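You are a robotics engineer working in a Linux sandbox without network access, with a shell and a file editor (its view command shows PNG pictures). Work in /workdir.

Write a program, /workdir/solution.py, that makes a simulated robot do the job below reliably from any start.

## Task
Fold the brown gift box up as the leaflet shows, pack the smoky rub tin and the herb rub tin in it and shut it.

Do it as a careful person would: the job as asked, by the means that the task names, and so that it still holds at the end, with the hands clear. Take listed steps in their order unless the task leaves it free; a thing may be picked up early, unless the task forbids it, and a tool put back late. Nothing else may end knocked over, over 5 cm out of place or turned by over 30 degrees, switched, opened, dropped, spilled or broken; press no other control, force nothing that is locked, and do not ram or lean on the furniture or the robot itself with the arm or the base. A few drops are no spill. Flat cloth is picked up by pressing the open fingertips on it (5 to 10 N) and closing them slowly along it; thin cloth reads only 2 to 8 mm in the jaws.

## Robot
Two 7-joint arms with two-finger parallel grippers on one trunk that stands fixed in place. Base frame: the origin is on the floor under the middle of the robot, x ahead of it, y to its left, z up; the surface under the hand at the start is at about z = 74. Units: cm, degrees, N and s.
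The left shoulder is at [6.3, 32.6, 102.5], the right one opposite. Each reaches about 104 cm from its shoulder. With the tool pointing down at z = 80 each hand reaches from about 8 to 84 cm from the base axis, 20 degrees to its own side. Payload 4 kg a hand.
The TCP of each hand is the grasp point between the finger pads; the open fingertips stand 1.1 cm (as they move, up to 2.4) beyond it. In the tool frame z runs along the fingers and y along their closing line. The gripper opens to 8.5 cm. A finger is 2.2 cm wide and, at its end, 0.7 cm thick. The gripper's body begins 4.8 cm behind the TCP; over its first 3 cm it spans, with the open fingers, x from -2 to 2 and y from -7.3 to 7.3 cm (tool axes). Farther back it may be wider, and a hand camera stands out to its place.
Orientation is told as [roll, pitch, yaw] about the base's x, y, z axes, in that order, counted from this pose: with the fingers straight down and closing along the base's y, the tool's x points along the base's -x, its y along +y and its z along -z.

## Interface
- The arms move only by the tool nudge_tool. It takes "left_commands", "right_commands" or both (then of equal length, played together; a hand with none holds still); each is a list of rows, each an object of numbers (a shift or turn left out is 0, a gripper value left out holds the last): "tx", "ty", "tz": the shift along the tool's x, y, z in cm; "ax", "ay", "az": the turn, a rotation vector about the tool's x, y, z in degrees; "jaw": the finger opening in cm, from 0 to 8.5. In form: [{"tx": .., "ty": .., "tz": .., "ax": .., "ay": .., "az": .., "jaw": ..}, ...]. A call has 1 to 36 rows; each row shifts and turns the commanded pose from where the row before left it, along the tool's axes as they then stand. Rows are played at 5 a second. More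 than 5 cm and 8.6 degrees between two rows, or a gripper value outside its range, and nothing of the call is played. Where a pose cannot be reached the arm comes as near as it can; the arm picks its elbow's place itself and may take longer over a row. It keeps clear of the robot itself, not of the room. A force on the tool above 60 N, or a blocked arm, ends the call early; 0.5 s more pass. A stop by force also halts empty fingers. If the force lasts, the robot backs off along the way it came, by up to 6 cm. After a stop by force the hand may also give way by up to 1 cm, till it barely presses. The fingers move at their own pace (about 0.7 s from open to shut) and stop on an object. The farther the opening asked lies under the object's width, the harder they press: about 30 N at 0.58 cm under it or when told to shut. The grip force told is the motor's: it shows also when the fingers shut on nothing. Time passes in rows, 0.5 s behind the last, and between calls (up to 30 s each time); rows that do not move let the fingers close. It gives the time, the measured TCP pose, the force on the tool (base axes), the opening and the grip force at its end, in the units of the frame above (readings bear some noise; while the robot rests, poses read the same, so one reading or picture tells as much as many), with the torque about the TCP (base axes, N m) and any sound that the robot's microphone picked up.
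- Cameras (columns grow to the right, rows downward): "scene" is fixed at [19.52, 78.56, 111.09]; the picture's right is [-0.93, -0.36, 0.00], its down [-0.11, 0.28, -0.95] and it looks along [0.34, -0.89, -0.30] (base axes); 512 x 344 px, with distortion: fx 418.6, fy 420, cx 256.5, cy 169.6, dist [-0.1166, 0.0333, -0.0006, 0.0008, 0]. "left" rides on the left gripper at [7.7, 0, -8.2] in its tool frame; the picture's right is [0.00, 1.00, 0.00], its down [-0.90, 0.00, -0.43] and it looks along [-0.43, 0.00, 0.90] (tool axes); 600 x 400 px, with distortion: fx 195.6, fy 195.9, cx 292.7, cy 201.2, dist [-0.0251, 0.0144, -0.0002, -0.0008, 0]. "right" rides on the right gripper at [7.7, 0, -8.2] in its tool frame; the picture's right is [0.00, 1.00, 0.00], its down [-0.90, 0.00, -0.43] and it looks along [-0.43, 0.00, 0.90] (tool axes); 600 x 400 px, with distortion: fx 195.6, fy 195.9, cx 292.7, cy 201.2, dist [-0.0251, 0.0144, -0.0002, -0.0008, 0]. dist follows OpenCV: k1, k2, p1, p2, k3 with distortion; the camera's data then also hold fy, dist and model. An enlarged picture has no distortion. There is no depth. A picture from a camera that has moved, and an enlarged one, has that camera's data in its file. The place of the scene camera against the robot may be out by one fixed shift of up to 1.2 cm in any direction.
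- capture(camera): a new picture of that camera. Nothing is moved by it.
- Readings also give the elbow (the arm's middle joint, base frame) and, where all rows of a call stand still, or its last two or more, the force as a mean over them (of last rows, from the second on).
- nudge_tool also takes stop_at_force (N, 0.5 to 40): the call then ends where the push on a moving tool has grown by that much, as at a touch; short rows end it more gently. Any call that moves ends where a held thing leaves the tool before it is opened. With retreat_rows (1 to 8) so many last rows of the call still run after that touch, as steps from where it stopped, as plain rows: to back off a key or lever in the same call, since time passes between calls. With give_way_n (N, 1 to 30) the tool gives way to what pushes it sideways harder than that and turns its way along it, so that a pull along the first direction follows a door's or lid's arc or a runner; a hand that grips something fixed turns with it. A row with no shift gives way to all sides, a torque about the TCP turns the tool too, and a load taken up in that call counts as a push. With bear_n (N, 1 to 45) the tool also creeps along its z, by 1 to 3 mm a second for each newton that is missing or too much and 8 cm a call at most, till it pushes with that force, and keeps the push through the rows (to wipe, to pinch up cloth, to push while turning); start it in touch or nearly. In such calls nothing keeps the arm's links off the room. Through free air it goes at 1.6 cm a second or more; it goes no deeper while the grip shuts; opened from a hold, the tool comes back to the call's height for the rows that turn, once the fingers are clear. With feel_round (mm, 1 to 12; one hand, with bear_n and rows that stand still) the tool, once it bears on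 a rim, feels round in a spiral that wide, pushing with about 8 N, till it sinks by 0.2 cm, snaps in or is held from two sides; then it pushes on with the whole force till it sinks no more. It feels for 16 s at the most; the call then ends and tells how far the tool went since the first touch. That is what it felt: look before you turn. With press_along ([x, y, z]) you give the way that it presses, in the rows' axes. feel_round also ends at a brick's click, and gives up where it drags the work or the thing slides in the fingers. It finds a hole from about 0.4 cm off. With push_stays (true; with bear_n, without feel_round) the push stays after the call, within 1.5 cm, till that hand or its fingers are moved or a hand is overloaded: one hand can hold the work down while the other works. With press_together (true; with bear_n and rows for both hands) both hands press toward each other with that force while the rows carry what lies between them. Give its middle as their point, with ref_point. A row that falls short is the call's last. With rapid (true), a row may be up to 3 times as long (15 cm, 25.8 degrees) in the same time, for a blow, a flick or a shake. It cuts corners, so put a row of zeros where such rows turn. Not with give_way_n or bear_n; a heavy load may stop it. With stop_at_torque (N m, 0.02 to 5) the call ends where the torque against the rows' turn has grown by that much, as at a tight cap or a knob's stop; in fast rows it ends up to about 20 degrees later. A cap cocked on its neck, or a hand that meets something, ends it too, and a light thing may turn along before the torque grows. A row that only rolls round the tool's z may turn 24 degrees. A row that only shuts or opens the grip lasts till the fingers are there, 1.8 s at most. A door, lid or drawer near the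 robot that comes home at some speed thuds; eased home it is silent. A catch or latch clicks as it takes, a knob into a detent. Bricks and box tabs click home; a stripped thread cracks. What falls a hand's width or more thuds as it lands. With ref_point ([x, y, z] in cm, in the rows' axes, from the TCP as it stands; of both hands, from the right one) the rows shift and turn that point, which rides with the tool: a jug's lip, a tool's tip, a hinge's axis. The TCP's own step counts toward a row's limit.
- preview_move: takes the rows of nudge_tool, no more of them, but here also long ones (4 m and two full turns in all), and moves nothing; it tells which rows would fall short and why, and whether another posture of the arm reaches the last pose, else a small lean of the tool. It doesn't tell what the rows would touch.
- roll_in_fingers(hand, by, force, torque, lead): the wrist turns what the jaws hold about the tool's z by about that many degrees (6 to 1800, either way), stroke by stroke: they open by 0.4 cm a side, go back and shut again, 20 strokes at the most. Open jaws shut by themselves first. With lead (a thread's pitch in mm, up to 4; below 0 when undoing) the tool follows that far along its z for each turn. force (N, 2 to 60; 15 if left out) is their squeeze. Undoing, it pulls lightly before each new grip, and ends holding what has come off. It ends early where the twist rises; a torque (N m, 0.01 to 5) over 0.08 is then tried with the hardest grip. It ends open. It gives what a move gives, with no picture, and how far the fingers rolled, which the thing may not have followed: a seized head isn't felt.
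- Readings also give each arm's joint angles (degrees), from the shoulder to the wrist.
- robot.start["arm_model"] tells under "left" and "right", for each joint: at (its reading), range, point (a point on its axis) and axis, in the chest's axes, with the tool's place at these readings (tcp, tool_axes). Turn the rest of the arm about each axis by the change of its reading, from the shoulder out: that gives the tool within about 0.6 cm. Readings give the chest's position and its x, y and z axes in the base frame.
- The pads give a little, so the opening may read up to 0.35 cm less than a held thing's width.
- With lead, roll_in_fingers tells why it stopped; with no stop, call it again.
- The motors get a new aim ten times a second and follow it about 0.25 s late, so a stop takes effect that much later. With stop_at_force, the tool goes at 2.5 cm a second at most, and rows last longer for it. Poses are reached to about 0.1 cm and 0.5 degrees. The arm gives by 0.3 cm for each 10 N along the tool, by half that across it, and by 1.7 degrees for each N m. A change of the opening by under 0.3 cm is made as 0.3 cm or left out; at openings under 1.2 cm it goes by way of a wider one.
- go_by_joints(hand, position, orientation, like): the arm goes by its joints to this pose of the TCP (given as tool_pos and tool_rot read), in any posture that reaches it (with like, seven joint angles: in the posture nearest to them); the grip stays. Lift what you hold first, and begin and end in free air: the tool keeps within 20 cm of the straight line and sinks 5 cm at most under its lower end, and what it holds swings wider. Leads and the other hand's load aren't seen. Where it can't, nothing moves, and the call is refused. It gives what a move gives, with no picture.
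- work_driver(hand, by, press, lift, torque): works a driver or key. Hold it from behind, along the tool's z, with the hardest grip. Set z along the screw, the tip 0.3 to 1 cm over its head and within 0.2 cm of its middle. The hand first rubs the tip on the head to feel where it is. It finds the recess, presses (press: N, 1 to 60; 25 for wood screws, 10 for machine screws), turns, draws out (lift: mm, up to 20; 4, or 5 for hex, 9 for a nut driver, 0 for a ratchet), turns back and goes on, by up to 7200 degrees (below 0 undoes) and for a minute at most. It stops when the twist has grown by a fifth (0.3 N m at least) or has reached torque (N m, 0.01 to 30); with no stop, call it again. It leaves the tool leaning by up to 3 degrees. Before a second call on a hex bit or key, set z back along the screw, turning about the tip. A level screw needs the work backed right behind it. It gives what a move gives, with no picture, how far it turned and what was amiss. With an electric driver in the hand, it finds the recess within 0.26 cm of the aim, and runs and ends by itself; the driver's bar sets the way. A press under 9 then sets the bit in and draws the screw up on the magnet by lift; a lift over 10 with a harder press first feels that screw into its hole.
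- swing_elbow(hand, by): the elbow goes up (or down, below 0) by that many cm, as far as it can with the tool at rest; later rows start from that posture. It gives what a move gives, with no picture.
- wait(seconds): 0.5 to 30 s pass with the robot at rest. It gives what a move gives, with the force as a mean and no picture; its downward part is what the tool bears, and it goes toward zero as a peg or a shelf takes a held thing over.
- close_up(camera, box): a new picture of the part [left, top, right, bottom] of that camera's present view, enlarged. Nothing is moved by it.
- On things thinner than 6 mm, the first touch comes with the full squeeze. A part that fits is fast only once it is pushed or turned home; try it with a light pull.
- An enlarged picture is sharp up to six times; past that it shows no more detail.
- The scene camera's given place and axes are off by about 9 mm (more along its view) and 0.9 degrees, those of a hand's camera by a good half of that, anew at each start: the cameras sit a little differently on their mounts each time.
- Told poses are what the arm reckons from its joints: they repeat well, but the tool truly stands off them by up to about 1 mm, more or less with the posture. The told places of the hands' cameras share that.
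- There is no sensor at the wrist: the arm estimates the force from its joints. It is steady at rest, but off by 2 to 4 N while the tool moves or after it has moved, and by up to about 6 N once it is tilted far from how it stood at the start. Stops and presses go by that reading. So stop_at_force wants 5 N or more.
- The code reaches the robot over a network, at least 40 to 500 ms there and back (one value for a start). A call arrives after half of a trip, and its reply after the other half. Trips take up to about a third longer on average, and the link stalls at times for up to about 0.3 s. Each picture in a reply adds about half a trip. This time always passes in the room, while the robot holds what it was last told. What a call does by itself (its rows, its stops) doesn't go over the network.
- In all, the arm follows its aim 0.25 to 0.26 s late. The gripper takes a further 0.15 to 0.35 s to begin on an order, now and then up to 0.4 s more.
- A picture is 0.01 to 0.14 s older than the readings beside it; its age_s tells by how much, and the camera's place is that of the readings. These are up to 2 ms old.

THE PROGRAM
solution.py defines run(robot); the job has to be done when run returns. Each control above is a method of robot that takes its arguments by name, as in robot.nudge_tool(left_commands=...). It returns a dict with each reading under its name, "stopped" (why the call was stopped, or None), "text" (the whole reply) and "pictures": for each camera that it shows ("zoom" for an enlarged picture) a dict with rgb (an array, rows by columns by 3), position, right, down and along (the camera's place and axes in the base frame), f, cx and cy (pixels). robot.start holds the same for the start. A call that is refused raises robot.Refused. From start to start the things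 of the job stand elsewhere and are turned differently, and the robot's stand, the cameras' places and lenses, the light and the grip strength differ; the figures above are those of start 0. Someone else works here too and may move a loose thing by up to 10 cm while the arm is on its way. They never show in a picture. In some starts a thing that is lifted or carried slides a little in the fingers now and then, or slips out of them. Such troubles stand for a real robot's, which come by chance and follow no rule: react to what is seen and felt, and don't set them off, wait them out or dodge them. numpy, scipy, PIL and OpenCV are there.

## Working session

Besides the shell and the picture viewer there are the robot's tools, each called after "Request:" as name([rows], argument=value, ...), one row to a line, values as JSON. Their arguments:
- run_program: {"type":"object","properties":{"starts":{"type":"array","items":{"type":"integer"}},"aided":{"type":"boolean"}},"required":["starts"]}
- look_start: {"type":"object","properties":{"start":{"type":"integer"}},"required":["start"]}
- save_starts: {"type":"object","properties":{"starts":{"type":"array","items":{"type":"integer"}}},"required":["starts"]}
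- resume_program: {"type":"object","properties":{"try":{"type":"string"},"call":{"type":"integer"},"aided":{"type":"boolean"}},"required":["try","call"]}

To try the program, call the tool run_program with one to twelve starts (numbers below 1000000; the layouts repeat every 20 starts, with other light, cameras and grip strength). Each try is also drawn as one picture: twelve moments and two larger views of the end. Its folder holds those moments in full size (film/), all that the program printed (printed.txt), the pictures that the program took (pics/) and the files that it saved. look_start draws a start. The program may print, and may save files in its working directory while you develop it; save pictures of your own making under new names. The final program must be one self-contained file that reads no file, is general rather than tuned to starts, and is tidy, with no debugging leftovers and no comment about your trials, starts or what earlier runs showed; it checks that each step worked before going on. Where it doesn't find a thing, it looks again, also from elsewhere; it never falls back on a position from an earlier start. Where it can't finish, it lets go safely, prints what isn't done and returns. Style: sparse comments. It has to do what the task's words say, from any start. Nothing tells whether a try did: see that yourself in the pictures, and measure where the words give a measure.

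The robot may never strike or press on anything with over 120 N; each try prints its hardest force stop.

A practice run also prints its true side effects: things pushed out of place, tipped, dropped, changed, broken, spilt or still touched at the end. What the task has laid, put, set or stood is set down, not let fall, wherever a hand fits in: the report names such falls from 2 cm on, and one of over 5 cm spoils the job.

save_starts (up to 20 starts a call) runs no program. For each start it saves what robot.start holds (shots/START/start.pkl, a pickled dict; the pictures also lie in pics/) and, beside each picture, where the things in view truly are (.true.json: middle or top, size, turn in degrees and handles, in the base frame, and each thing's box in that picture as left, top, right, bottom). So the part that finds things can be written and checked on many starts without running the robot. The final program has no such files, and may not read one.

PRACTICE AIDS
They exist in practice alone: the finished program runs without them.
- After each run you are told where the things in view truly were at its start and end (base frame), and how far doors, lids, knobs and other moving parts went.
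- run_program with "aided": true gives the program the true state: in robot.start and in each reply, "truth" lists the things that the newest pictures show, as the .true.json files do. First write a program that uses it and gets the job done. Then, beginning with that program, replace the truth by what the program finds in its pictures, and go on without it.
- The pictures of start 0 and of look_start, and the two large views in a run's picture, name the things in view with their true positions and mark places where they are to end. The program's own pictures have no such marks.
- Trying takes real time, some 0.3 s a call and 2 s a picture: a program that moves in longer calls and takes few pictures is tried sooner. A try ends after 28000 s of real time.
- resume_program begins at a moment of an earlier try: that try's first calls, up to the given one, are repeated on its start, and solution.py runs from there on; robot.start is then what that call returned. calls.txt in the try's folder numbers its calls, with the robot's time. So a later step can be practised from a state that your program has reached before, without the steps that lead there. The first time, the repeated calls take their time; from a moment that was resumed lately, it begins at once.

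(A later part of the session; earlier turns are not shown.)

Request:
run_program(starts=[9,29,49], aided=true)

```text
start 9: the program ran to its end; ended at 45 s after 17 calls; force stops 0; side effects: none; picture: runs/024_start9/film.png
truly, at the start (base frame, cm): brown gift box middle [43.1, -1.8, 74.1], turned 179.0 degrees; smoky rub tin middle [55.9, 13.4, 75.2], turned 132.0 degrees; brown gift box inside top [43.1, -2.2, 74.3], turned 179.0 degrees; herb rub tin middle [40.1, -45.0, 75.2], turned -117.0 degrees; brown gift box front wall middle [43.2, 6.0, 74.1], turned to 0.0 degrees (shut 90.0, open 0.0); brown gift box tuck flap middle [42.6, -24.8, 74.1], turned to -0.0 degrees (shut 90.0, open 0.0); brown gift box left front ear middle [53.5, 5.7, 74.1], turned to -0.0 degrees (shut 90.0, open 0.0); brown gift box right front ear middle [33.0, 6.1, 74.1], turned to -0.0 degrees (shut 90.0, open 0.0); brown gift box left lid wing middle [52.0, -17.7, 74.1], turned to 0.0 degrees (shut 90.0, open 0.0); brown gift box lid middle [42.8, -17.5, 74.1], turned to -0.0 degrees (shut 90.0, open 0.0); brown gift box left outer wall middle [54.2, -2.1, 74.1], turned to -0.0 degrees (shut 90.0, open 0.0); brown gift box right outer wall middle [32.0, -1.6, 74.1], turned to -0.0 degrees (shut 90.0, open 0.0); brown gift box left wall top middle [57.3, -2.1, 74.1], turned to -0.0 degrees (shut 90.0, open 0.0); brown gift box right wall top middle [28.9, -1.6, 74.1], turned to -0.0 degrees (shut 90.0, open 0.0); brown gift box left inner wall middle [60.3, -2.2, 74.1], turned to -0.0 degrees (shut 90.0, open 0.0); brown gift box right inner wall middle [25.9, -1.5, 74.1], turned to -0.0 degrees (shut 90.0, open 0.0)
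truly, at the end (base frame, cm): brown gift box middle [43.1, -1.9, 74.1], turned 179.0 degrees; smoky rub tin middle [55.9, 13.4, 75.2], turned 132.0 degrees; brown gift box inside top [43.1, -2.3, 74.3], turned 179.0 degrees; herb rub tin middle [40.1, -45.0, 75.2], turned -117.0 degrees; brown gift box front wall middle [43.2, 5.9, 74.2], turned to 0.1 degrees (shut 90.0, open 0.0); brown gift box left front ear middle [53.4, 5.7, 74.2], turned to 0.0 degrees (shut 90.0, open 0.0); brown gift box left outer wall middle [54.2, -2.1, 74.2], turned to 0.1 degrees (shut 90.0, open 0.0); brown gift box back wall middle [43.0, -9.8, 74.2], turned to 0.0 degrees (shut 90.0, open 0.0); brown gift box left wall top middle [57.3, -2.1, 74.2], turned to -0.0 degrees (shut 90.0, open 0.0); brown gift box right front ear middle [33.0, 6.0, 74.2], turned to 0.0 degrees (shut 90.0, open 0.0); brown gift box left back ear middle [53.2, -9.8, 74.2], turned to 0.0 degrees (shut 90.0, open 0.0); brown gift box right outer wall middle [32.0, -1.8, 74.2], turned to 0.0 degrees (shut 90.0, open 0.0); brown gift box left inner wall middle [60.3, -2.2, 74.2], turned to -0.0 degrees (shut 90.0, open 0.0); brown gift box right wall top middle [28.9, -1.7, 74.2], turned to 0.0 degrees (shut 90.0, open 0.0); brown gift box right back ear middle [32.7, -9.5, 74.2], turned to 0.2 degrees (shut 90.0, open 0.0); brown gift box lid middle [42.9, -17.6, 74.2], turned to -0.0 degrees (shut 90.0, open 0.0)
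truly, parts that move: brown gift box front wall turns from 90 (shut) to 0 (open) degrees: 0 at the start, 0 to 0.1 on the way, 0.1 at the end; brown gift box tuck flap turns from 90 (shut) to 0 (open) degrees: -0 at the start, -0 to -0 on the way, -0 at the end; brown gift box left front ear turns from 90 (shut) to 0 (open) degrees: -0 at the start, -0 to -0 on the way, 0 at the end; brown gift box right front ear turns from 90 (shut) to 0 (open) degrees: -0 at the start, -0 to -0 on the way, 0 at the end; brown gift box left lid wing turns from 90 (shut) to 0 (open) degrees: 0 at the start, 0 to 0 on the way, 0 at the end; brown gift box lid turns from 90 (shut) to 0 (open) degrees: -0 at the start, -0 to -0 on the way, -0 at the end; brown gift box left outer wall turns from 90 (shut) to 0 (open) degrees: -0 at the start, -0 to 0.6 on the way, 0.1 at the end; brown gift box right outer wall turns from 90 (shut) to 0 (open) degrees: -0 at the start, -0 to 0.2 on the way, 0 at the end

start 29: the program ran to its end; ended at 36 s after 17 calls; force stops 0; side effects: none; picture: runs/024_start29/film.png
truly, at the start (base frame, cm): brown gift box middle [43.1, -1.8, 74.1], turned 179.0 degrees; smoky rub tin middle [55.9, 13.4, 75.2], turned 132.0 degrees; brown gift box inside top [43.1, -2.2, 74.3], turned 179.0 degrees; herb rub tin middle [40.1, -45.0, 75.2], turned -117.0 degrees; brown gift box left front ear middle [53.5, 5.7, 74.1], turned to -0.0 degrees (shut 90.0, open 0.0); brown gift box front wall middle [43.2, 6.0, 74.1], turned to 0.0 degrees (shut 90.0, open 0.0); brown gift box left outer wall middle [54.2, -2.1, 74.1], turned to -0.0 degrees (shut 90.0, open 0.0); brown gift box left wall top middle [57.3, -2.1, 74.1], turned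 to -0.0 degrees (shut 90.0, open 0.0); brown gift box left inner wall middle [60.3, -2.2, 74.1], turned to -0.0 degrees (shut 90.0, open 0.0); brown gift box right front ear middle [33.0, 6.1, 74.1], turned to -0.0 degrees (shut 90.0, open 0.0); brown gift box left back ear middle [53.2, -9.8, 74.1], turned to 0.0 degrees (shut 90.0, open 0.0); brown gift box tuck flap middle [42.6, -24.8, 74.1], turned to -0.0 degrees (shut 90.0, open 0.0); brown gift box back wall middle [42.9, -9.8, 74.1], turned to -0.0 degrees (shut 90.0, open 0.0); brown gift box right outer wall middle [32.0, -1.6, 74.1], turned to -0.0 degrees (shut 90.0, open 0.0); brown gift box lid middle [42.8, -17.5, 74.1], turned to -0.0 degrees (shut 90.0, open 0.0); brown gift box left lid wing middle [52.0, -17.7, 74.1], turned to 0.0 degrees (shut 90.0, open 0.0)
truly, at the end (base frame, cm): brown gift box middle [43.2, -2.4, 74.1], turned 179.0 degrees; smoky rub tin middle [55.9, 13.4, 75.2], turned 132.0 degrees; brown gift box inside top [43.2, -2.8, 74.3], turned 179.0 degrees; herb rub tin middle [40.1, -45.0, 75.2], turned -117.0 degrees; brown gift box front wall middle [43.4, 5.5, 74.2], turned to 0.1 degrees (shut 90.0, open 0.0); brown gift box left front ear middle [53.6, 5.1, 74.2], turned to 0.3 degrees (shut 90.0, open 0.0); brown gift box left outer wall middle [54.3, -2.6, 74.2], turned to 0.1 degrees (shut 90.0, open 0.0); brown gift box back wall middle [43.0, -10.3, 74.1], turned to -0.0 degrees (shut 90.0, open 0.0); brown gift box left wall top middle [57.4, -2.7, 74.2], turned to -0.0 degrees (shut 90.0, open 0.0); brown gift box right front ear middle [33.1, 5.6, 74.2], turned to 0.0 degrees (shut 90.0, open 0.0); brown gift box right outer wall middle [32.1, -2.1, 74.2],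 turned to 0.0 degrees (shut 90.0, open 0.0); brown gift box left back ear middle [53.2, -10.4, 74.2], turned to 0.3 degrees (shut 90.0, open 0.0); brown gift box left inner wall middle [60.4, -2.8, 74.2], turned to -0.0 degrees (shut 90.0, open 0.0); brown gift box right wall top middle [29.0, -2.0, 74.2], turned to -0.0 degrees (shut 90.0, open 0.0); brown gift box right back ear middle [32.8, -9.9, 74.2], turned to 0.3 degrees (shut 90.0, open 0.0); brown gift box lid middle [42.8, -18.0, 74.2], turned to 0.0 degrees (shut 90.0, open 0.0)
truly, parts that move: brown gift box left front ear turns from 90 (shut) to 0 (open) degrees: -0 at the start, -0 to 0.3 on the way, 0.3 at the end; brown gift box front wall turns from 90 (shut) to 0 (open) degrees: 0 at the start, 0 to 0.3 on the way, 0.1 at the end; brown gift box left outer wall turns from 90 (shut) to 0 (open) degrees: -0 at the start, -0 to 0.6 on the way, 0.1 at the end; brown gift box left wall top turns from 90 (shut) to 0 (open) degrees: -0 at the start, -0 to -0 on the way, -0 at the end; brown gift box left inner wall turns from 90 (shut) to 0 (open) degrees: -0 at the start, -0 to -0 on the way, -0 at the end; brown gift box right front ear turns from 90 (shut) to 0 (open) degrees: -0 at the start, -0 to -0 on the way, 0 at the end; brown gift box left back ear turns from 90 (shut) to 0 (open) degrees: 0 at the start, 0 to 0.3 on the way, 0.3 at the end; brown gift box tuck flap turns from 90 (shut) to 0 (open) degrees: -0 at the start, -0 to -0 on the way, -0 at the end

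start 49: the program ran to its end; ended at 30 s after 17 calls; force stops 0; side effects: none; picture: runs/024_start49/film.png
truly, at the start (base frame, cm): brown gift box middle [43.1, -1.8, 74.1], turned 179.0 degrees; smoky rub tin middle [55.9, 13.4, 75.2], turned 132.0 degrees; brown gift box inside top [43.1, -2.2, 74.3], turned 179.0 degrees; herb rub tin middle [40.1, -45.0, 75.2], turned -117.0 degrees; brown gift box tuck flap middle [42.6, -24.8, 74.1], turned to -0.0 degrees (shut 90.0, open 0.0); brown gift box left lid wing middle [52.0, -17.7, 74.1], turned to 0.0 degrees (shut 90.0, open 0.0); brown gift box lid middle [42.8, -17.5, 74.1], turned to -0.0 degrees (shut 90.0, open 0.0); brown gift box front wall middle [43.2, 6.0, 74.1], turned to 0.0 degrees (shut 90.0, open 0.0); brown gift box left front ear middle [53.5, 5.7, 74.1], turned to -0.0 degrees (shut 90.0, open 0.0); brown gift box right front ear middle [33.0, 6.1, 74.1], turned to -0.0 degrees (shut 90.0, open 0.0); brown gift box left back ear middle [53.2, -9.8, 74.1], turned to 0.0 degrees (shut 90.0, open 0.0); brown gift box right lid wing middle [33.6, -17.4, 74.1], turned to 0.0 degrees (shut 90.0, open 0.0); brown gift box back wall middle [42.9, -9.8, 74.1], turned to -0.0 degrees (shut 90.0, open 0.0); gift box leaflet middle [85.0, -22.5, 87.3], turned -95.0 degrees; brown gift box left outer wall middle [54.2, -2.1, 74.1], turned to -0.0 degrees (shut 90.0, open 0.0); brown gift box right outer wall middle [32.0, -1.6, 74.1], turned to -0.0 degrees (shut 90.0, open 0.0)
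truly, at the end (base frame, cm): brown gift box middle [43.1, -2.1, 74.1], turned 179.0 degrees; smoky rub tin middle [55.9, 13.4, 75.2], turned 132.0 degrees; brown gift box inside top [43.1, -2.5, 74.3], turned 179.0 degrees; herb rub tin middle [40.1, -45.0, 75.2], turned -117.0 degrees; brown gift box front wall middle [43.2, 5.8, 74.2], turned to 0.1 degrees (shut 90.0, open 0.0); brown gift box left front ear middle [53.4, 5.5, 74.2], turned to 0.0 degrees (shut 90.0, open 0.0); brown gift box left outer wall middle [54.2, -2.3, 74.2], turned to 0.2 degrees (shut 90.0, open 0.0); brown gift box back wall middle [42.9, -10.0, 74.2], turned to 0.0 degrees (shut 90.0, open 0.0); brown gift box left wall top middle [57.3, -2.3, 74.2], turned to -0.0 degrees (shut 90.0, open 0.0); brown gift box right front ear middle [33.0, 5.9, 74.2], turned to 0.0 degrees (shut 90.0, open 0.0); brown gift box left back ear middle [53.2, -10.0, 74.2], turned to 0.0 degrees (shut 90.0, open 0.0); brown gift box right outer wall middle [32.0, -1.9, 74.2], turned to 0.0 degrees (shut 90.0, open 0.0); brown gift box left inner wall middle [60.3, -2.4, 74.2], turned to -0.0 degrees (shut 90.0, open 0.0); brown gift box right wall top middle [28.9, -1.8, 74.2], turned to -0.0 degrees (shut 90.0, open 0.0); brown gift box right back ear middle [32.7, -9.6, 74.2], turned to 0.0 degrees (shut 90.0, open 0.0); brown gift box lid middle [42.8, -17.7, 74.2], turned to 0.0 degrees (shut 90.0, open 0.0)
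truly, parts that move: brown gift box tuck flap turns from 90 (shut) to 0 (open) degrees: -0 at the start, -0 to -0 on the way, -0 at the end; brown gift box left lid wing turns from 90 (shut) to 0 (open) degrees: 0 at the start, 0 to 0 on the way, 0 at the end; brown gift box lid turns from 90 (shut) to 0 (open) degrees: -0 at the start, -0 to -0 on the way, 0 at the end; brown gift box front wall turns from 90 (shut) to 0 (open) degrees: 0 at the start, 0 to 0.1 on the way, 0.1 at the end; brown gift box left front ear turns from 90 (shut) to 0 (open) degrees: -0 at the start, -0 to -0 on the way, 0 at the end; brown gift box right front ear turns from 90 (shut) to 0 (open) degrees: -0 at the start, -0 to -0 on the way, 0 at the end; brown gift box left back ear turns from 90 (shut) to 0 (open) degrees: 0 at the start, 0 to 0 on the way, 0 at the end; brown gift box right lid wing turns from 90 (shut) to 0 (open) degrees: 0 at the start, 0 to 0 on the way, 0 at the end
```

```bash
cd /workdir && for s in 9 29 49; do cut -c1-200 runs/024_start$s/log.txt; done
```

```text
last 139
sq t25.0  box(43.2,-2.4,-0.1) 179 t0 L:F-2,8,20 w6.88 g9 e1.0 q[ 16  50 -30  98  34  40 118] 
  STOP stopped in row 6 (left hand): the held thing left the tool; the commanded pose is now the 
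roll18 t28.6  box(43.1,-2.4,-0.1) 179 t0 L:F1,-2,6 w6.31 g2 e0.3 q[ 32  55 -22  82  34  63 113] 
roll38 t30.4  box(43.1,-2.4,-0.1) 179 t0 L:F0,2,5 w5.78 g0 e0.1 q[ 45  67 -16  60  35  90 113] 
down t32.8  box(43.1,-2.2,-0.1) 179 t0 L:F-2,-1,6 w7.3 g1 e0.1 q[ 26  52 -25  90  34  53 115] 
off t34.2  box(43.1,-2.2,0.0) 179 t0 L:F-1,2,1 w8.51 g0 e0.1 q[ 17  50 -28  98  33  41 118] 
dn t36.2  box(43.1,-2.2,-0.1) 179 t0 L:F-4,4,15 w8.55 g0 e0.7 q[ 20  51 -28  95  33  42 116] 
sq t37.4  box(43.1,-2.2,-0.1) 179 t0 L:F-3,5,13 w8.09 g7 e0.6 q[ 20  51 -28  95  33  43 116] 
roll t39.7  box(43.1,-2.0,-0.1) 179 t0 L:F-1,3,3 w5.81 g0 e0.1 q[ 44  66 -18  60  35  87 113] 
close t41.7  box(43.1,-1.9,-0.1) 179 t0 L:F-1,-1,5 w4.1 g0 e0.1 q[ 38  60 -22  71  34  73 112] 
clamp t44.7  box(43.1,-1.9,-0.1) 179 t0 L:F-1,0,0 w0.0 g18 e0.1 q[ 24  50 -28  89  32  53 116] 
front t44.7  box(43.1,-1.9,-0.1) 179 t0 L:F-1,0,0 w0.0 g18 e0.1 q[ 24  50 -28  89  32  53 116] 
FAILED no clamp
last 145
sq t13.0  box(43.2,-2.4,-0.1) 179 t0 L:F-2,10,21 w6.77 g12 e1.0 q[ 16  50 -30  98  34  40 118] 
  STOP stopped in row 6 (left hand): the held thing left the tool; the commanded pose is now the 
roll18 t17.2  box(43.1,-2.9,-0.1) 179 t0 L:F0,-2,3 w6.17 g2 e0.3 q[ 32  55 -22  82  34  63 113] 
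roll38 t19.3  box(43.1,-2.9,-0.1) 179 t0 L:F1,0,3 w5.78 g0 e0.0 q[ 45  67 -16  60  35  89 114] 
down t21.9  box(43.1,-2.7,-0.1) 179 t0 L:F0,1,3 w7.19 g1 e0.1 q[ 26  52 -24  90  34  53 115] 
off t23.6  box(43.1,-2.7,0.0) 179 t0 L:F0,0,0 w8.48 g0 e0.1 q[ 17  50 -28  98  33  41 118] 
dn t25.9  box(43.1,-2.7,-0.1) 179 t0 L:F-2,2,13 w8.55 g2 e0.6 q[ 20  51 -28  95  33  42 117] 
sq t27.3  box(43.1,-2.7,-0.1) 179 t0 L:F-2,3,15 w7.75 g8 e0.7 q[ 20  51 -28  94  33  43 117] 
roll t30.0  box(43.2,-2.4,-0.1) 179 t0 L:F0,1,2 w5.81 g0 e0.1 q[ 44  65 -18  60  35  87 114] 
close t32.3  box(43.2,-2.3,-0.1) 179 t0 L:F0,-1,3 w4.09 g1 e0.1 q[ 38  60 -22  71  34  73 113] 
clamp t35.6  box(43.2,-2.4,-0.1) 179 t0 L:F0,0,-1 w0.0 g28 e0.1 q[ 24  50 -28  89  32  53 116] 
front t35.6  box(43.2,-2.4,-0.1) 179 t0 L:F0,0,-1 w0.0 g28 e0.1 q[ 24  50 -28  89  32  53 116] 
FAILED no clamp
last 150
sq t10.0  box(43.1,-2.4,-0.1) 178 t0 L:F-1,9,18 w6.8 g11 e1.0 q[ 16  50 -30  98  34  40 119] 
  STOP stopped in row 6 (left hand): the held thing left the tool; the commanded pose is now the 
roll18 t13.3  box(43.1,-2.6,-0.1) 179 t0 L:F0,-2,5 w6.16 g2 e0.4 q[ 32  55 -23  82  34  64 113] 
roll38 t15.2  box(43.1,-2.5,-0.1) 179 t0 L:F1,0,2 w5.67 g0 e0.1 q[ 45  67 -17  60  36  90 113] 
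down t17.6  box(43.1,-2.4,-0.1) 179 t0 L:F1,-1,6 w7.21 g1 e0.2 q[ 26  52 -25  90  35  53 114] 
off t19.1  box(43.1,-2.4,0.0) 179 t0 L:F0,0,1 w8.48 g0 e0.0 q[ 17  50 -29  97  34  42 117] 
dn t21.0  box(43.1,-2.4,-0.1) 179 t0 L:F-4,3,14 w8.56 g2 e0.7 q[ 20  51 -29  95  34  43 116] 
sq t22.2  box(43.1,-2.4,-0.1) 179 t0 L:F-3,2,13 w7.75 g6 e0.7 q[ 20  51 -29  94  34  44 116] 
roll t24.7  box(43.0,-2.2,-0.1) 179 t0 L:F0,1,3 w5.81 g0 e0.1 q[ 44  66 -19  60  35  87 113] 
close t26.7  box(43.1,-2.0,-0.1) 179 t0 L:F1,-1,4 w4.16 g1 e0.1 q[ 38  60 -22  71  34  74 112] 
clamp t29.7  box(43.1,-2.1,-0.1) 179 t0 L:F0,0,0 w0.0 g24 e0.1 q[ 24  50 -29  89  32  53 115] 
front t29.7  box(43.1,-2.1,-0.1) 179 t0 L:F0,0,0 w0.0 g24 e0.1 q[ 24  50 -29  89  32  53 115] 
FAILED no clamp
```

```bash
cd /workdir && ls runs | tail -12; cat dev/st2.py | head -50; for d in runs/023*; do echo $d; head -12 $d/log.txt | cut -c1-160; done
```

```text
021_start29
021_start49
021_start69
021_start9
022_start29
022_start49
022_start69
022_start9
023_start29
024_start29
024_start49
024_start9
def wall_grip(F, x, angle, jaw, step=SLOW, height=2.8, camera=X, cant=0.0):
    return F.pose(on_wall(x, height, angle), along(angle) * cos(cant) + X * sin(cant), camera, jaw, step)

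VAR = (1.0, (1.1, 1.3, 1.5, 1.6))
def lift_edge(a, h, F, crease, end, length, cam=X, views=()):
    inset, top = 0.5, 48
    squeeze, presses = VAR
    press = lambda roll: np.interp(roll, (-3, 5, 21, 48), presses)

    def rolled(roll, jaw, height, step=SLOW):
        heel = np.array([crease[0], crease[1] - end * (inset + PAD), CARD + height])
        return F.pose(heel + along(roll, end) * (PAD + jaw / 2), inward(roll, end), cam, jaw, step)

    wide, firm = length + inset + 0.8, length + inset - squeeze
    name = 'front wall' if end == FRONT else 'tuck flap'
    for attempt in range(3):
        F = true_frame()
        a.go(h, rolled(-3, wide, 8, FAST), rolled(-3, wide, 3, EASY))
        a.go(h, rolled(-3, wide, 0.5, EASY), rolled(-3, wide, -press(-3), CREEP))
        a.go(h, *[rolled(-3, firm, -press(-3), CREEP)] * 3); say(a, 'sq')
        for t0, t1 in ((-3, 9), (9, 21), (21, 33), (33, 48)):
            a.go(h, *[rolled(t, firm, -press(t)) for t in np.linspace(t0, t1, 4)[1:]]); say(a, f'roll{t1} g{a.reading[h + "_grasp_force"]}')
        a.go(h, rolled(top, firm, -1, EASY), *[rolled(top, firm + 2, -.6, EASY)] * 2)
        a.go(h, rolled(top, firm + 2, 3, EASY), rolled(10, firm + 2, 6, FAST)); say(a, 'off')
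        if TRUTH[name]['now'] > 15: return
    raise Failed(name)

def front_wall(a, h, F, x, cam=X, views=()):
    K = dict(half=12, at=(0, -5, 4))
    lift_edge(a, h, F, (x, -HALF_DEPTH), FRONT, WALL, cam)
    G = F.pose(on_wall(x, 2.8, 0) + Z * 1.75, along(58), cam, 4, SLOW)
    F = true_frame()
    a.go(h, G.backed(6, step=FAST)); a.go(h, G.backed(2.5, step=EASY), G); a.go(h, *[wall_grip(F, x, 58, 0, camera=cam)] * 4); say(a, 'clamp', *views, **K)
    a.go(h, *[wall_grip(F, x, t, 0, camera=cam) for t in (*np.linspace(58, 132, 12), 120, 105, 90, 70)]); say(a, 'over', *views, **K)
    g = wall_grip(F, x, 70, 3, camera=cam)
    a.go(h, g, g); a.go(h, g.backed(5, step=EASY), g.backed(10, step=FAST))

def back_wall(a, F, views=(), last=150):
    K = dict(half=22, at=(0, 5, 6))
    def finger(r, angle, tilt=50, step=EASY):
        return touching(F, on_wall(0, r, angle, end=BACK), -inward(angle, BACK), lean(0, tilt), X, step)
    prop = lambda y, z, step: F.pose((0, y, z), lean(0, 50), X, 0, step)
    a.go('left', F.pose((0, -22, 25), Z, X, 0))
    lift_edge(a, 'right', F, (0, 20.6), BACK, 4.8)
    F = true_frame()
    hold = lambda z, step: touching(F, (0, 0, CARD / 2 + z), Z, lean(0, -14), X, step)
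    a.move({'left': [hold(12, FAST), hold(3.5, EASY), hold(-0.9, SLOW)], 'right': [prop(29, 8, FAST), prop(27.5, 0.95, EASY)]}); say(a, 'hold', *views, **K)
    a.go('right', prop(23.5, 0.95, SLOW), prop(22, 3, EASY), finger(15, 20)); say(a, 'under')
    a.go('right', finger(14, 35), finger(12, 50), finger(9, 65), finger(6, 80), finger(4.3, 90)); say(a, 'up', *views, **K)
    a.go('right', finger(4.3, 105, 45, SLOW), finger(4.3, 116, 40, SLOW)); say(a, 'over', *views, **K)
runs/023_start29head: cannot open 'runs/023_start29/log.txt' for reading: No such file or directory
```

```bash
cd /workdir && cat runs/024_start49/calls.txt | cut -c1-400 | head -20; cat dev/sim.py
```

```text
1 1.6 s go_by_joints
2 2.9 s go_by_joints
3 3.0 s capture
4 5.5 s nudge_tool
5 7.7 s nudge_tool
6 10.0 s nudge_tool
7 12.0 s nudge_tool
8 13.3 s nudge_tool
9 15.2 s nudge_tool
10 17.6 s nudge_tool
11 19.1 s nudge_tool
12 21.0 s nudge_tool
13 22.2 s nudge_tool
14 24.7 s nudge_tool
15 26.7 s nudge_tool
16 29.7 s nudge_tool
17 29.8 s close_up
"""Own rough MuJoCo model of the blank and two floating hands, with the robot's API."""
import math, pickle, copy, numpy as np, mujoco, cv2
from scipy.spatial.transform import Rotation as Rot
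from PIL import Image
from ik import ARM
R0=np.diag([-1.,1,-1]); H=('left','right')
def f(*a): return ' '.join(f'{x:.6g}' for b in a for x in np.ravel(b))
def panels():
    P={'floor':(None,None,None,[])}
    def rect(x0,x1,y0,y1): return [(x0,y0),(x1,y0),(x1,y1),(x0,y1)]
    P['floor'][3].append(rect(-7.33,7.33,-5.15,5.15))
    P['front wall']=('floor',(0,-5.15),(-1,0,0),[rect(-8,-1,-10.65,-5.15),rect(1,8,-10.65,-5.15),rect(-1,1,-9.7,-5.15)])
    P['back wall']=('floor',(0,5.15),(1,0,0),[rect(-8,8,5.15,10.65)])
    P['lid']=('back wall',(0,10.65),(1,0,0),[rect(-7.2,7.2,10.65,20.6)])
    t=[(6.65,20.6),(6.65,23.2),(6.3,24.4),(5.6,25.1),(4.5,25.4)]
    P['tuck flap']=('lid',(0,20.6),(1,0,0),[t+[(-x,y) for x,y in t]])
    ear=[(8,5.45),(12.25,5.45),(12.65,5.85),(12.65,8.9),(10.15,10.3),(8,10.45)]
    wing=[(7.2,10.95),(7.9,11.05),(8.65,11.4),(9.4,12),(10.2,12.85),(11,13.95),(11.7,15.15),(11.7,18.45),(7.2,20)]
    for s,n in((1,'right'),(-1,'left')):
        m=lambda p,k=1:[(s*x,k*y) for x,y in p]; ax=(0,-s,0)
        P['floor'][3].extend([m(rect(7.33,8.32,1.1,5.15)),m(rect(7.33,8.32,-5.15,-1.1)),m(rect(7.9,8.32,-1.1,1.1))])
        P[n+' outer wall']=('floor',(s*8.32,0),ax,[m(rect(8.32,13.83,-5.3,5.3))])
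        P[n+' wall top']=(n+' outer wall',(s*13.83,0),ax,[m(rect(13.83,14.52,-4.93,4.93))])
        P[n+' inner wall']=(n+' wall top',(s*14.52,0),ax,[m([(14.52,-4.9),(19.75,-4.65),(19.75,4.65),(14.52,4.9)]),m(rect(19.75,20.03,-1,1))])
        P[n+' front ear']=('front wall',(s*8,-8),ax,[m(ear,-1)])
        P[n+' back ear']=('back wall',(s*8,8),ax,[m(ear)])
        P[n+' lid wing']=('lid',(s*7.2,15),ax,[m(wing)])
    return P
CREASE={'front wall':16,'back wall':16,'lid':14.4,'tuck flap':13.3,'outer wall':10.3,'wall top':9.86,'inner wall':9.8,'front ear':5,'back ear':5,'lid wing':9}
def build(o):
    P=panels(); meshes=[]
    def body(n):
        par,piv,ax,polys=P[n]; s=f'<body name="{n}">'
        s+='<freejoint name="box"/>' if par is None else f'<joint name="{n}" pos="{f(piv[0]/100,piv[1]/100,0)}" axis="{f(ax)}" range="-1.6 3.0" armature="2e-5" damping="0.002" stiffness="0.1"/>'
        for i,p in enumerate(polys):
            k=f'{n}{i}'; meshes.append(f'<mesh name="{k}" vertex="{f([[x/100,y/100,z] for x,y in p for z in(-.0015,.0015)])}"/>')
            s+=f'<geom name="{k}" type="mesh" mesh="{k}" density="170" friction="{o["card"]}" rgba=".72 .58 .38 1" contype="1" conaffinity="7"/>'
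        return s+''.join(body(c) for c in P if P[c][0]==n)+'</body>'
    box=body('floor')
    def prism(name,pts,hx,extra=''):
        meshes.append(f'<mesh name="{name}" vertex="{f([[x,y/100,z/100] for y,z in pts for x in(-hx/100,hx/100)])}"/>')
        return f'<geom name="{name}" type="mesh" mesh="{name}" class="hand" {extra}/>'
    def link(name,a,b,r,hx): return prism(name,[(c[0]+r*math.cos(t),c[1]+r*math.sin(t)) for c in(a,b) for t in np.arange(8)*math.pi/4+.39],hx)
    hands='';eq='';act=''
    for h,ct in zip(H,(2,4)):
        s=f'<body name="{h}" gravcomp="1" childclass="{h}"><freejoint name="{h}"/><inertial pos="0 0 0" mass="2" diaginertia=".01 .01 .01"/>'
        z0=-13.84
        g=lambda n,t,pos,size,x='':f'<geom name="{h}_{n}" type="{t}" pos="{f(np.array(pos)/100)}" size="{f(np.array(size)/100)}" {x}/>'
        s+=g('base','cylinder',(0,0,z0+2.8),(3.75,3.2))+g('palm','box',(0,0,z0+6.6),(1.9,3.0,.8))+g('wrist','cylinder',(0,0,-24),(4.4,10),'rgba=".8 .8 .8 1"')
        s+=g('cam','box',(7.9,0,-9.5),(1.6,1.6,1.5))+g('mount','box',(5,0,-11),(2.5,1,.6))+g('box2','box',(-5.2,0,-10),(1.4,1.8,2))+g('vis','box',(6,0,-16),(1.6,4.5,1.5),'rgba=".8 .8 .8 1"')
        soft=f'solimp="0.95 0.99 0.001" solref="{o["flex"]} 1"'; lim=soft.replace('solimp','solimplimit').replace('solref','solreflimit')
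        I=lambda m,p:f'<inertial mass="{m}" pos="{f(np.array(p)/100)}" diaginertia="3e-6 3e-6 1e-6"/>'
        for k,q in(('a','1 0 0 0'),('b','0 0 0 1')):
            n=h+k; J=lambda j,x:f'<joint name="{n}{j}" axis="1 0 0" {x}/>'
            s+=f'<body quat="{q}" gravcomp="1"><body pos="{f(0,.0306,(z0+5.49)/100)}" gravcomp="1">'+J('d',f'range="0 .83" armature=".005" damping=".1" {lim}')+I(.009,(0,1.8,.1))+link(n+'_driver',(0,0),(3.15,-.37),.6,.5)
            s+=f'<body name="{n}c" pos="0 .0315 -.0037" gravcomp="1">'+J('c',f'range="-1.57 0" armature=".001" stiffness="{o["curl"]/2}" springref="2" damping=".01" {lim}')+I(.014,(0,.3,2.3))+link(n+'_coupler',(0,0),(.61,4.72),.6,1.3)+'</body></body>'
            s+=f'<body pos="{f(0,.0132,(z0+6.09)/100)}" gravcomp="1">'+J('s','range="-.2967 .83" armature=".001" stiffness=".05" springref="2.62" damping=".00125"')+I(.022,(0,1.8,2.1))+link(n+'_spring',(0,0),(3.7,4.4),.6,1.9)
            s+=f'<body name="{n}f" pos="0 .037 .044" gravcomp="1">'+J('f',f'range="-.8727 .8727" armature=".001" {lim}')+I(.016,(0,.6,1))+prism(n+'_follower',[(-.5,-.3),(1.6,-1.2),(2.3,-.75),(2.2,-.2),(.55,3.4),(.3,3.75),(0,3.75)],.7)
            s+=f'<geom name="{n}_pad" type="box" pos="0 -.0035 .0351" size=".011 .004 .009375" friction="{o["pad"]}" priority="2" rgba=".35 .35 .35 1"/><geom name="{n}_pad2" type="box" pos="0 -.0035 .01635" size=".011 .004 .009375" friction="{o["pad"]-.1}" priority="2" rgba=".35 .35 .35 1"/><site name="{n}" pos="0 -.0075 .0257"/></body></body></body>'
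            eq+=f'<connect body1="{n}f" body2="{n}c" anchor="0 .018 -.0065" {soft}/>'
        eq+=f'<joint joint1="{h}ad" joint2="{h}bd" {soft}/>'; hands+=s.replace(' class="hand"','')+'</body>'
    tins=''.join(f'<body name="{n}" pos="{f(np.array(p)/100,.752)}"><freejoint name="{n}"/><geom name="{n}" type="cylinder" size=".0255 .012" mass=".04" friction=".4" rgba="{c} 1" contype="1" conaffinity="7"/></body>' for n,p,c in zip(('smoky rub tin','herb rub tin'),o['tins'],('.9 .4 .2','.4 .8 .3')))
    return f'''<mujoco><compiler angle="radian" boundmass="1e-4" boundinertia="1e-8"/><option timestep="0.001" integrator="implicitfast" cone="elliptic" impratio="10"><flag multiccd="enable"/></option>
<default><geom solref="0.004 1" solimp=".95 .99 .001"/>{"".join(f'<default class="{h}"><geom contype="{c}" conaffinity="{7-c}" rgba="{r}" friction=".5" density="1000"/></default>' for h,c,r in zip(H,(2,4),(".25 .3 .5 1",".5 .25 .25 1")))}</default>
<asset>{"".join(meshes)}</asset><worldbody><geom name="table" type="plane" pos="0 0 .74" size="2 2 .1" friction="{o["table"]}" rgba=".85 .8 .7 1" contype="1" conaffinity="7"/>{box}{tins}{hands}</worldbody><equality>{eq}</equality></mujoco>''',P
def jaw_of(q): return 2*(1.32+3.7*math.cos(q)-4.4*math.sin(q)-.75)
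QS=np.linspace(-.05,.95,200); JS=np.array([jaw_of(q) for q in QS])
class Refused(Exception): pass
class Sim:
    Refused=Refused
    def __init__(s,box=(42,0,-90),**kw):
        s.o=o=dict(flex=.02,curl=.5,card=.5,pad=.7,table=.6,tins=((60,40),(60,-40)),tau=.0105,grip=30,elastic=26); o.update(kw)
        xml,s.P=build(o); s.m=m=mujoco.MjModel.from_xml_string(xml); s.d=d=mujoco.MjData(m)
        q=Rot.from_euler('z',box[2],degrees=True).as_quat()
        d.joint('box').qpos=[box[0]/100,box[1]/100,.7415,q[3],*q[:3]]
        s.names=[n for n in s.P if n!='floor']; s.qa=np.array([m.joint(n).qposadr[0] for n in s.names]); s.ja=np.array([m.joint(n).id for n in s.names])
        s.ty=np.array([CREASE[n.replace('left ','').replace('right ','')]*o['tau'] for n in s.names]); s.el=math.radians(o['elastic'])
        m.jnt_stiffness[s.ja]=s.ty/s.el
        s.S=dict(rest=np.zeros(len(s.names)),latch={},cmd={},aim={},jaw={},jawaim={},jawpos={},F={},hits={},span={n:[0,0] for n in s.names})
        for h,y in zip(H,(28,-28)):
            s.S['q'+h]=ARM[h].solve(ARM[h].at,np.array([42.,y,105.]),R0,40)[0]; s.put(h,np.array([42.,y,105.]),R0); s.S['jaw'][h]=s.S['jawaim'][h]=s.S['jawpos'][h]=8.5; s.S['F'][h]=np.zeros(3)
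        st=pickle.load(open('/workdir/shots/17/start.pkl','rb')); s.model=st['arm_model']
        s.snaps=[]; s.gn=[m.geom(i).name for i in range(m.ngeom)]
        mujoco.mj_forward(m,d); s.start=s.reply(); s.start['arm_model']=s.model
    def save(s): return (s.d.qpos.copy(),s.d.qvel.copy(),s.d.time,copy.deepcopy(s.S))
    def load(s,k): s.d.qpos[:],s.d.qvel[:],s.d.time,s.S=k[0],k[1],k[2],copy.deepcopy(k[3]); s.creases(); mujoco.mj_forward(s.m,s.d); s.start=s.reply(); s.start['arm_model']=s.model
    def put(s,h,p,R):
        q=Rot.from_matrix(R).as_quat(); s.d.joint(h).qpos=[*(p/100),q[3],*q[:3]]; s.S['cmd'][h]=s.S['aim'][h]=(p.copy(),R.copy())
    def pose(s,n): b=s.d.body(n); return b.xpos*100,b.xmat.reshape(3,3).copy()
    def creases(s):
        th=s.d.qpos[s.qa]; r=s.S['rest']; deg=np.degrees(th)
        up=np.minimum(th-s.el,np.radians(np.interp(deg,[0,134,172],[0,70,101]))); up=np.where(th<0,th-s.el,up)
        r[:]=np.minimum(np.maximum(r,up),th+s.el)
        s.m.qpos_spring[s.qa]=th-np.clip(th-r,-s.el,s.el)
    def run(s,T,targets=None):
        m,d,S=s.m,s.d,s.S; n=max(1,round(T/.005)); fr={h:S['cmd'][h] for h in H}; j0=dict(S['jaw'])
        tg={h:(targets or {}).get(h,(*fr[h],j0[h])) for h in H}
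        rv={h:Rot.from_matrix(fr[h][1].T@tg[h][1]).as_rotvec() for h in H}
        e=np.zeros(3); qq=np.zeros(4); qa=np.zeros(4)
        for i in range(n):
            u=(i+1)/n
            for h in H:
                c=S['aim'][h]; p=fr[h][0]+(tg[h][0]-fr[h][0])*u; R=fr[h][1]@cv2.Rodrigues(rv[h]*u)[0]; k=.005/.12
                p=c[0]+(p-c[0])*k; R=c[1]@cv2.Rodrigues(cv2.Rodrigues(c[1].T@R)[0]*k)[0]; S['aim'][h]=(p,R)
                J=d.joint(h); Rm=d.body(h).xmat.reshape(3,3); err=p/100-J.qpos[:3]
                F=Rm@(np.array([3000,3000,2300])*(Rm.T@err)); S['F'][h]=-F
                tq=34*cv2.Rodrigues(R@Rm.T)[0].ravel()
                d.body(h).xfrc_applied=[*(F-150*J.qvel[:3]),*(tq-1.0*(Rm@J.qvel[3:]))]
                Q=S.setdefault('jq'+h,[]); Q.append(tg[h][2]); want=Q.pop(0) if len(Q)>50 else Q[0]
                S['jawaim'][h]+=(want-S['jawaim'][h])*.005/.08; S['jawpos'][h]+=np.clip(S['jawaim'][h]-S['jawpos'][h],-.06,.06)
                A,B=d.joint(h+'ad'),d.joint(h+'bd'); q=(A.qpos[0]+B.qpos[0])/2; w=jaw_of(q); arm=(3.7*math.sin(q)+4.4*math.cos(q))/100
                S['jawpos'][h]=max(S['jawpos'][h],w-1.0); want=S['jawpos'][h]-(.6 if S['jawpos'][h]<.05 else 0)
                g=np.clip((w-want)*90,-s.o['grip'],s.o['grip']); S['F'][h+'g']=g
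                if w<-.2: g=min(g,(w+.3)*200)
                A.qfrc_applied=B.qfrc_applied=g*arm
            s.creases()
            for side,sg in(('left',-1),('right',1)):
                b=d.body(side+' inner wall'); fl=d.body('floor'); Rf=fl.xmat.reshape(3,3)
                pw=b.xpos+b.xmat.reshape(3,3)@[sg*.2003,0,0]; t=Rf.T@(pw-fl.xpos)*100
                if side not in S['latch'] and abs(abs(t[0])-7.62)<.2 and t[2]<.06: S['latch'][side]=1; S['sound']='click'
                if side in S['latch']:
                    if t[2]>.3: del S['latch'][side]; S['sound']='unlatched'; b.xfrc_applied=0; fl.xfrc_applied=0
                    F=Rf@np.array([0,0,-min(8,max(0,t[2]+.02)*80)]); S['latch'][side]=(F,pw)
                    if t[2]>.3: del S['latch'][side]
            d.body('floor').xfrc_applied=0
            for side,(F,pw) in S['latch'].items():
                b=d.body(side+' inner wall'); b.xfrc_applied=[*F,*np.cross(pw-b.xipos,F)]; fl.xfrc_applied-=np.r_[F,np.cross(pw-fl.xipos,F)]
            mujoco.mj_step(m,d,5)
            if i%10==9: s.note()
        for h in H: S['cmd'][h]=tg[h][:2]; S['jaw'][h]=tg[h][2]
    def note(s):
        fo=np.zeros(6); d=s.d
        for n,a in zip(s.names,np.degrees(d.qpos[s.qa])): sp=s.S['span'][n]; sp[0]=min(sp[0],a); sp[1]=max(sp[1],a)
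        for i,(a,b) in enumerate(d.contact.geom):
            a,b=s.gn[a],s.gn[b]
            if '_' in b and '_' not in a: a,b=b,a
            if '_' in a:
                mujoco.mj_contactForce(s.m,d,i,fo)
                k=a[0].upper()+a.split('_')[1]+':'+(b if '_' in b else abbr(b)); s.S['hits'][k]=max(s.S['hits'].get(k,0),fo[0])
    def hits(s):
        t=' '.join(f'{k}={v:.0f}' for k,v in s.S['hits'].items() if v>.15); s.S['hits']={}; return t
    def reply(s,stopped=None):
        r={'t':round(s.d.time,1),'stopped':stopped,'text':'','pictures':{},'chest position':[0,0,102.47],'chest axes':np.eye(3).tolist()}
        for h in H:
            p,R=s.pose(h); r[h+'_tool_pos']=np.round(p,2).tolist(); r[h+'_tool_rot']=np.round(Rot.from_matrix(R@R0).as_euler('xyz',degrees=True),1).tolist()
            r[h+'_ft_force']=np.round(s.S['F'][h],1).tolist(); r[h+'_grip_width']=round(float(np.linalg.norm(s.d.site(h+'a').xpos-s.d.site(h+'b').xpos))*100,2); r[h+'_grasp_force']=round(abs(s.S['F'].get(h+'g',0)),1); r[h+'_moment']=[0,0,0]
            r[h+'_joint angles']=np.round(s.S['q'+h],1).tolist()
        if 'sound' in s.S: r['sound']=s.S.pop('sound')
        T=[]
        for n,k in(('brown gift box','floor'),('smoky rub tin',)*2,('herb rub tin',)*2):
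            p,R=s.pose(k); T.append(dict(name=n,centre=np.round(p,2).tolist(),yaw=round(math.degrees(math.atan2(R[1,0],R[0,0])),1),tilt=round(math.degrees(math.acos(min(1,R[2,2]))))))
        r['truth']=T+[dict(name='brown gift box '+n,now=math.degrees(s.d.qpos[a])) for n,a in zip(s.names,s.qa)]
        return r
    def nudge_tool(s,left_commands=None,right_commands=None,stop_at_force=None,**kw):
        C={h:c for h,c in zip(H,(left_commands,right_commands)) if c}; n=len(next(iter(C.values()))); assert 1<=n<=36
        F0={h:s.S['F'][h].copy() for h in C}; stop=None
        for i in range(n):
            tg={}; T=.2
            for h,c in C.items():
                r=c[i]; p,R=s.S['cmd'][h]; t=np.array([r.get(k,0) for k in('tx','ty','tz')]); a=np.array([r.get(k,0) for k in('ax','ay','az')])
                if np.linalg.norm(t)>5 or (np.linalg.norm(a)>8.6 and (abs(a[0])+abs(a[1])>1e-3 or abs(a[2])>24)) or not 0<=r.get('jaw',0)<=8.5: raise Refused(str(r))
                tg[h]=(p+R@t,R@Rot.from_rotvec(a,degrees=True).as_matrix(),r.get('jaw',s.S['jaw'][h]))
                if stop_at_force: T=max(T,np.linalg.norm(t)/2.5)
                if not t.any() and not a.any(): T=max(T,min(1.8,abs(tg[h][2]-s.S['jaw'][h])/12+.45*(tg[h][2]!=s.S['jaw'][h])))
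            for h in C: s.track(h,*tg[h][:2])
            k=max(1,round(T/.1)) if stop_at_force else 1; fr=dict(s.S['cmd'])
            for j in range(1,k+1):
                s.run(T/k,{h:(fr[h][0]+(g[0]-fr[h][0])*j/k,g[1],g[2]) for h,g in tg.items()})
                if any(np.linalg.norm(s.S['F'][h])>60 or stop_at_force and np.linalg.norm(s.S['F'][h]-F0[h])>stop_at_force+2 for h in C): stop=f'force in row {i+1}'; break
            if stop:
                for h in H: s.S['cmd'][h]=s.pose(h)
                break
        s.run(.5); return s.reply(stop)
    def track(s,h,p,R):
        q,e,P=ARM[h].solve(s.S['q'+h],p,R); s.S['q'+h]=q; W=s.S['hits']; k=h[0].upper()
        if e>.3: W[k+'-UNREACH']=max(W.get(k+'-UNREACH',0),e)
        for j in range(7):
            if q[j]<ARM[h].rng[j,0]+3 or q[j]>ARM[h].rng[j,1]-3: W[f'{k}-LIMIT{j+1}']=abs(q[j])
        for j in (4,5,6):
            c=np.hypot(P[j][0],P[j][1])
            if c<24: W[k+'-TRUNK']=min(W.get(k+'-TRUNK',99),c)
    def wait(s,seconds): s.run(seconds); return s.reply()
    def capture(s,camera): return s.reply()
    def go_by_joints(s,hand,position,orientation,like=None):
        s.put(hand,np.array(position,float),Rot.from_euler('xyz',orientation,degrees=True).as_matrix()@R0)
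        s.S['q'+hand]=ARM[hand].solve(s.S['q'+hand] if like is None else like,*s.S['cmd'][hand],60)[0]
        s.run(1); return s.reply()
    def render(s,az,el,at=(0,0,4),half=17,W=390,Hh=300):
        p,R=s.pose('floor'); R=Rot.from_euler('z',math.atan2(R[1,0],R[0,0])).as_matrix(); c=(p+R@np.array(at,float))/100
        a,e=math.radians(az),math.radians(el); fw=-R@np.array([math.sin(a)*math.cos(e),-math.cos(a)*math.cos(e),math.sin(e)]); rt=R@np.array([math.cos(a),math.sin(a),0]); dn=np.cross(fw,rt)
        m,d=s.m,s.d; zb=np.full((Hh,W),1e9); im=np.full((Hh,W,3),235,np.uint8); ids=np.full((Hh,W),-1); k=W/2/(half/100); B=np.array([rt,dn,fw])
        if not hasattr(s,'hulls'):
            from scipy.spatial import ConvexHull
            s.hulls={}
            for g in range(1,m.ngeom):
                t,z=m.geom_type[g],m.geom_size[g]
                if t==7: i=m.geom_dataid[g]; V=m.mesh_vert[m.mesh_vertadr[i]:][:m.mesh_vertnum[i]].astype(float)
                elif t==6: V=np.array([[x,y,w] for x in(-1,1) for y in(-1,1) for w in(-1,1)])*z
                else: V=np.array([[z[0]*math.cos(u),z[0]*math.sin(u),w*z[1]] for u in np.arange(14)*math.pi/7 for w in(-1,1)])
                hl=ConvexHull(V); s.hulls[g]=(V,hl.simplices,hl.equations[:,:3])
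        y0=int(Hh/2+k*((np.array([c[0],c[1],.74])-c)@dn))
        if el<3: im[y0:]=205
        for g,(V,F,N) in s.hulls.items():
            Rg=d.geom_xmat[g].reshape(3,3); Q=(V@Rg.T+d.geom_xpos[g]-c)@B.T*k+[W/2,Hh/2,0]; Nn=N@Rg.T@B.T
            for tri,n in zip(F,Nn):
                if n[2]>-1e-3: continue
                q=Q[tri]; x0,y0=np.maximum(np.floor(q.min(0)[:2]).astype(int),0); x1,y1=np.minimum(np.ceil(q.max(0)[:2]).astype(int)+1,(W,Hh))
                if x1<=x0 or y1<=y0: continue
                mk=np.zeros((y1-y0,x1-x0),np.uint8); cv2.fillConvexPoly(mk,np.round((q[:,:2]-[x0,y0])*16).astype(np.int32),1,8,4)
                z=np.clip(q[0,2]-(n[0]*(np.arange(x0,x1)-q[0,0])[None]+n[1]*(np.arange(y0,y1)-q[0,1])[:,None])/n[2],q[:,2].min(),q[:,2].max())
                w=(mk>0)&(z<zb[y0:y1,x0:x1]); zb[y0:y1,x0:x1][w]=z[w]; ids[y0:y1,x0:x1][w]=m.geom_bodyid[g]
                im[y0:y1,x0:x1][w]=np.clip(m.geom_rgba[g,:3]*255*(.62+.55*(n@[-.35,-.5,-.79])),0,255)
        ed=(ids!=np.roll(ids,1,0))|(ids!=np.roll(ids,1,1)); im[ed]=im[ed]//3
        return im
    def snap(s,tag,views=((25,25),),**kw):
        for v in views:
            im=s.render(*v,**kw); cv2.putText(im,str(tag),(4,14),0,.5,(200,0,0),1); s.snaps.append(im)
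    def sheet(s,cols=4):
        I=list(s.snaps)
        if not I: return
        while len(I)%cols: I.append(I[0]*0+255)
        Image.fromarray(np.vstack([np.hstack(I[i:i+cols]) for i in range(0,len(I),cols)])).save('/workdir/tmp/a.png')
def abbr(n): return ''.join(w[0] for w in n.split()).upper() if ' ' in n else n.rstrip('0123456789')
```

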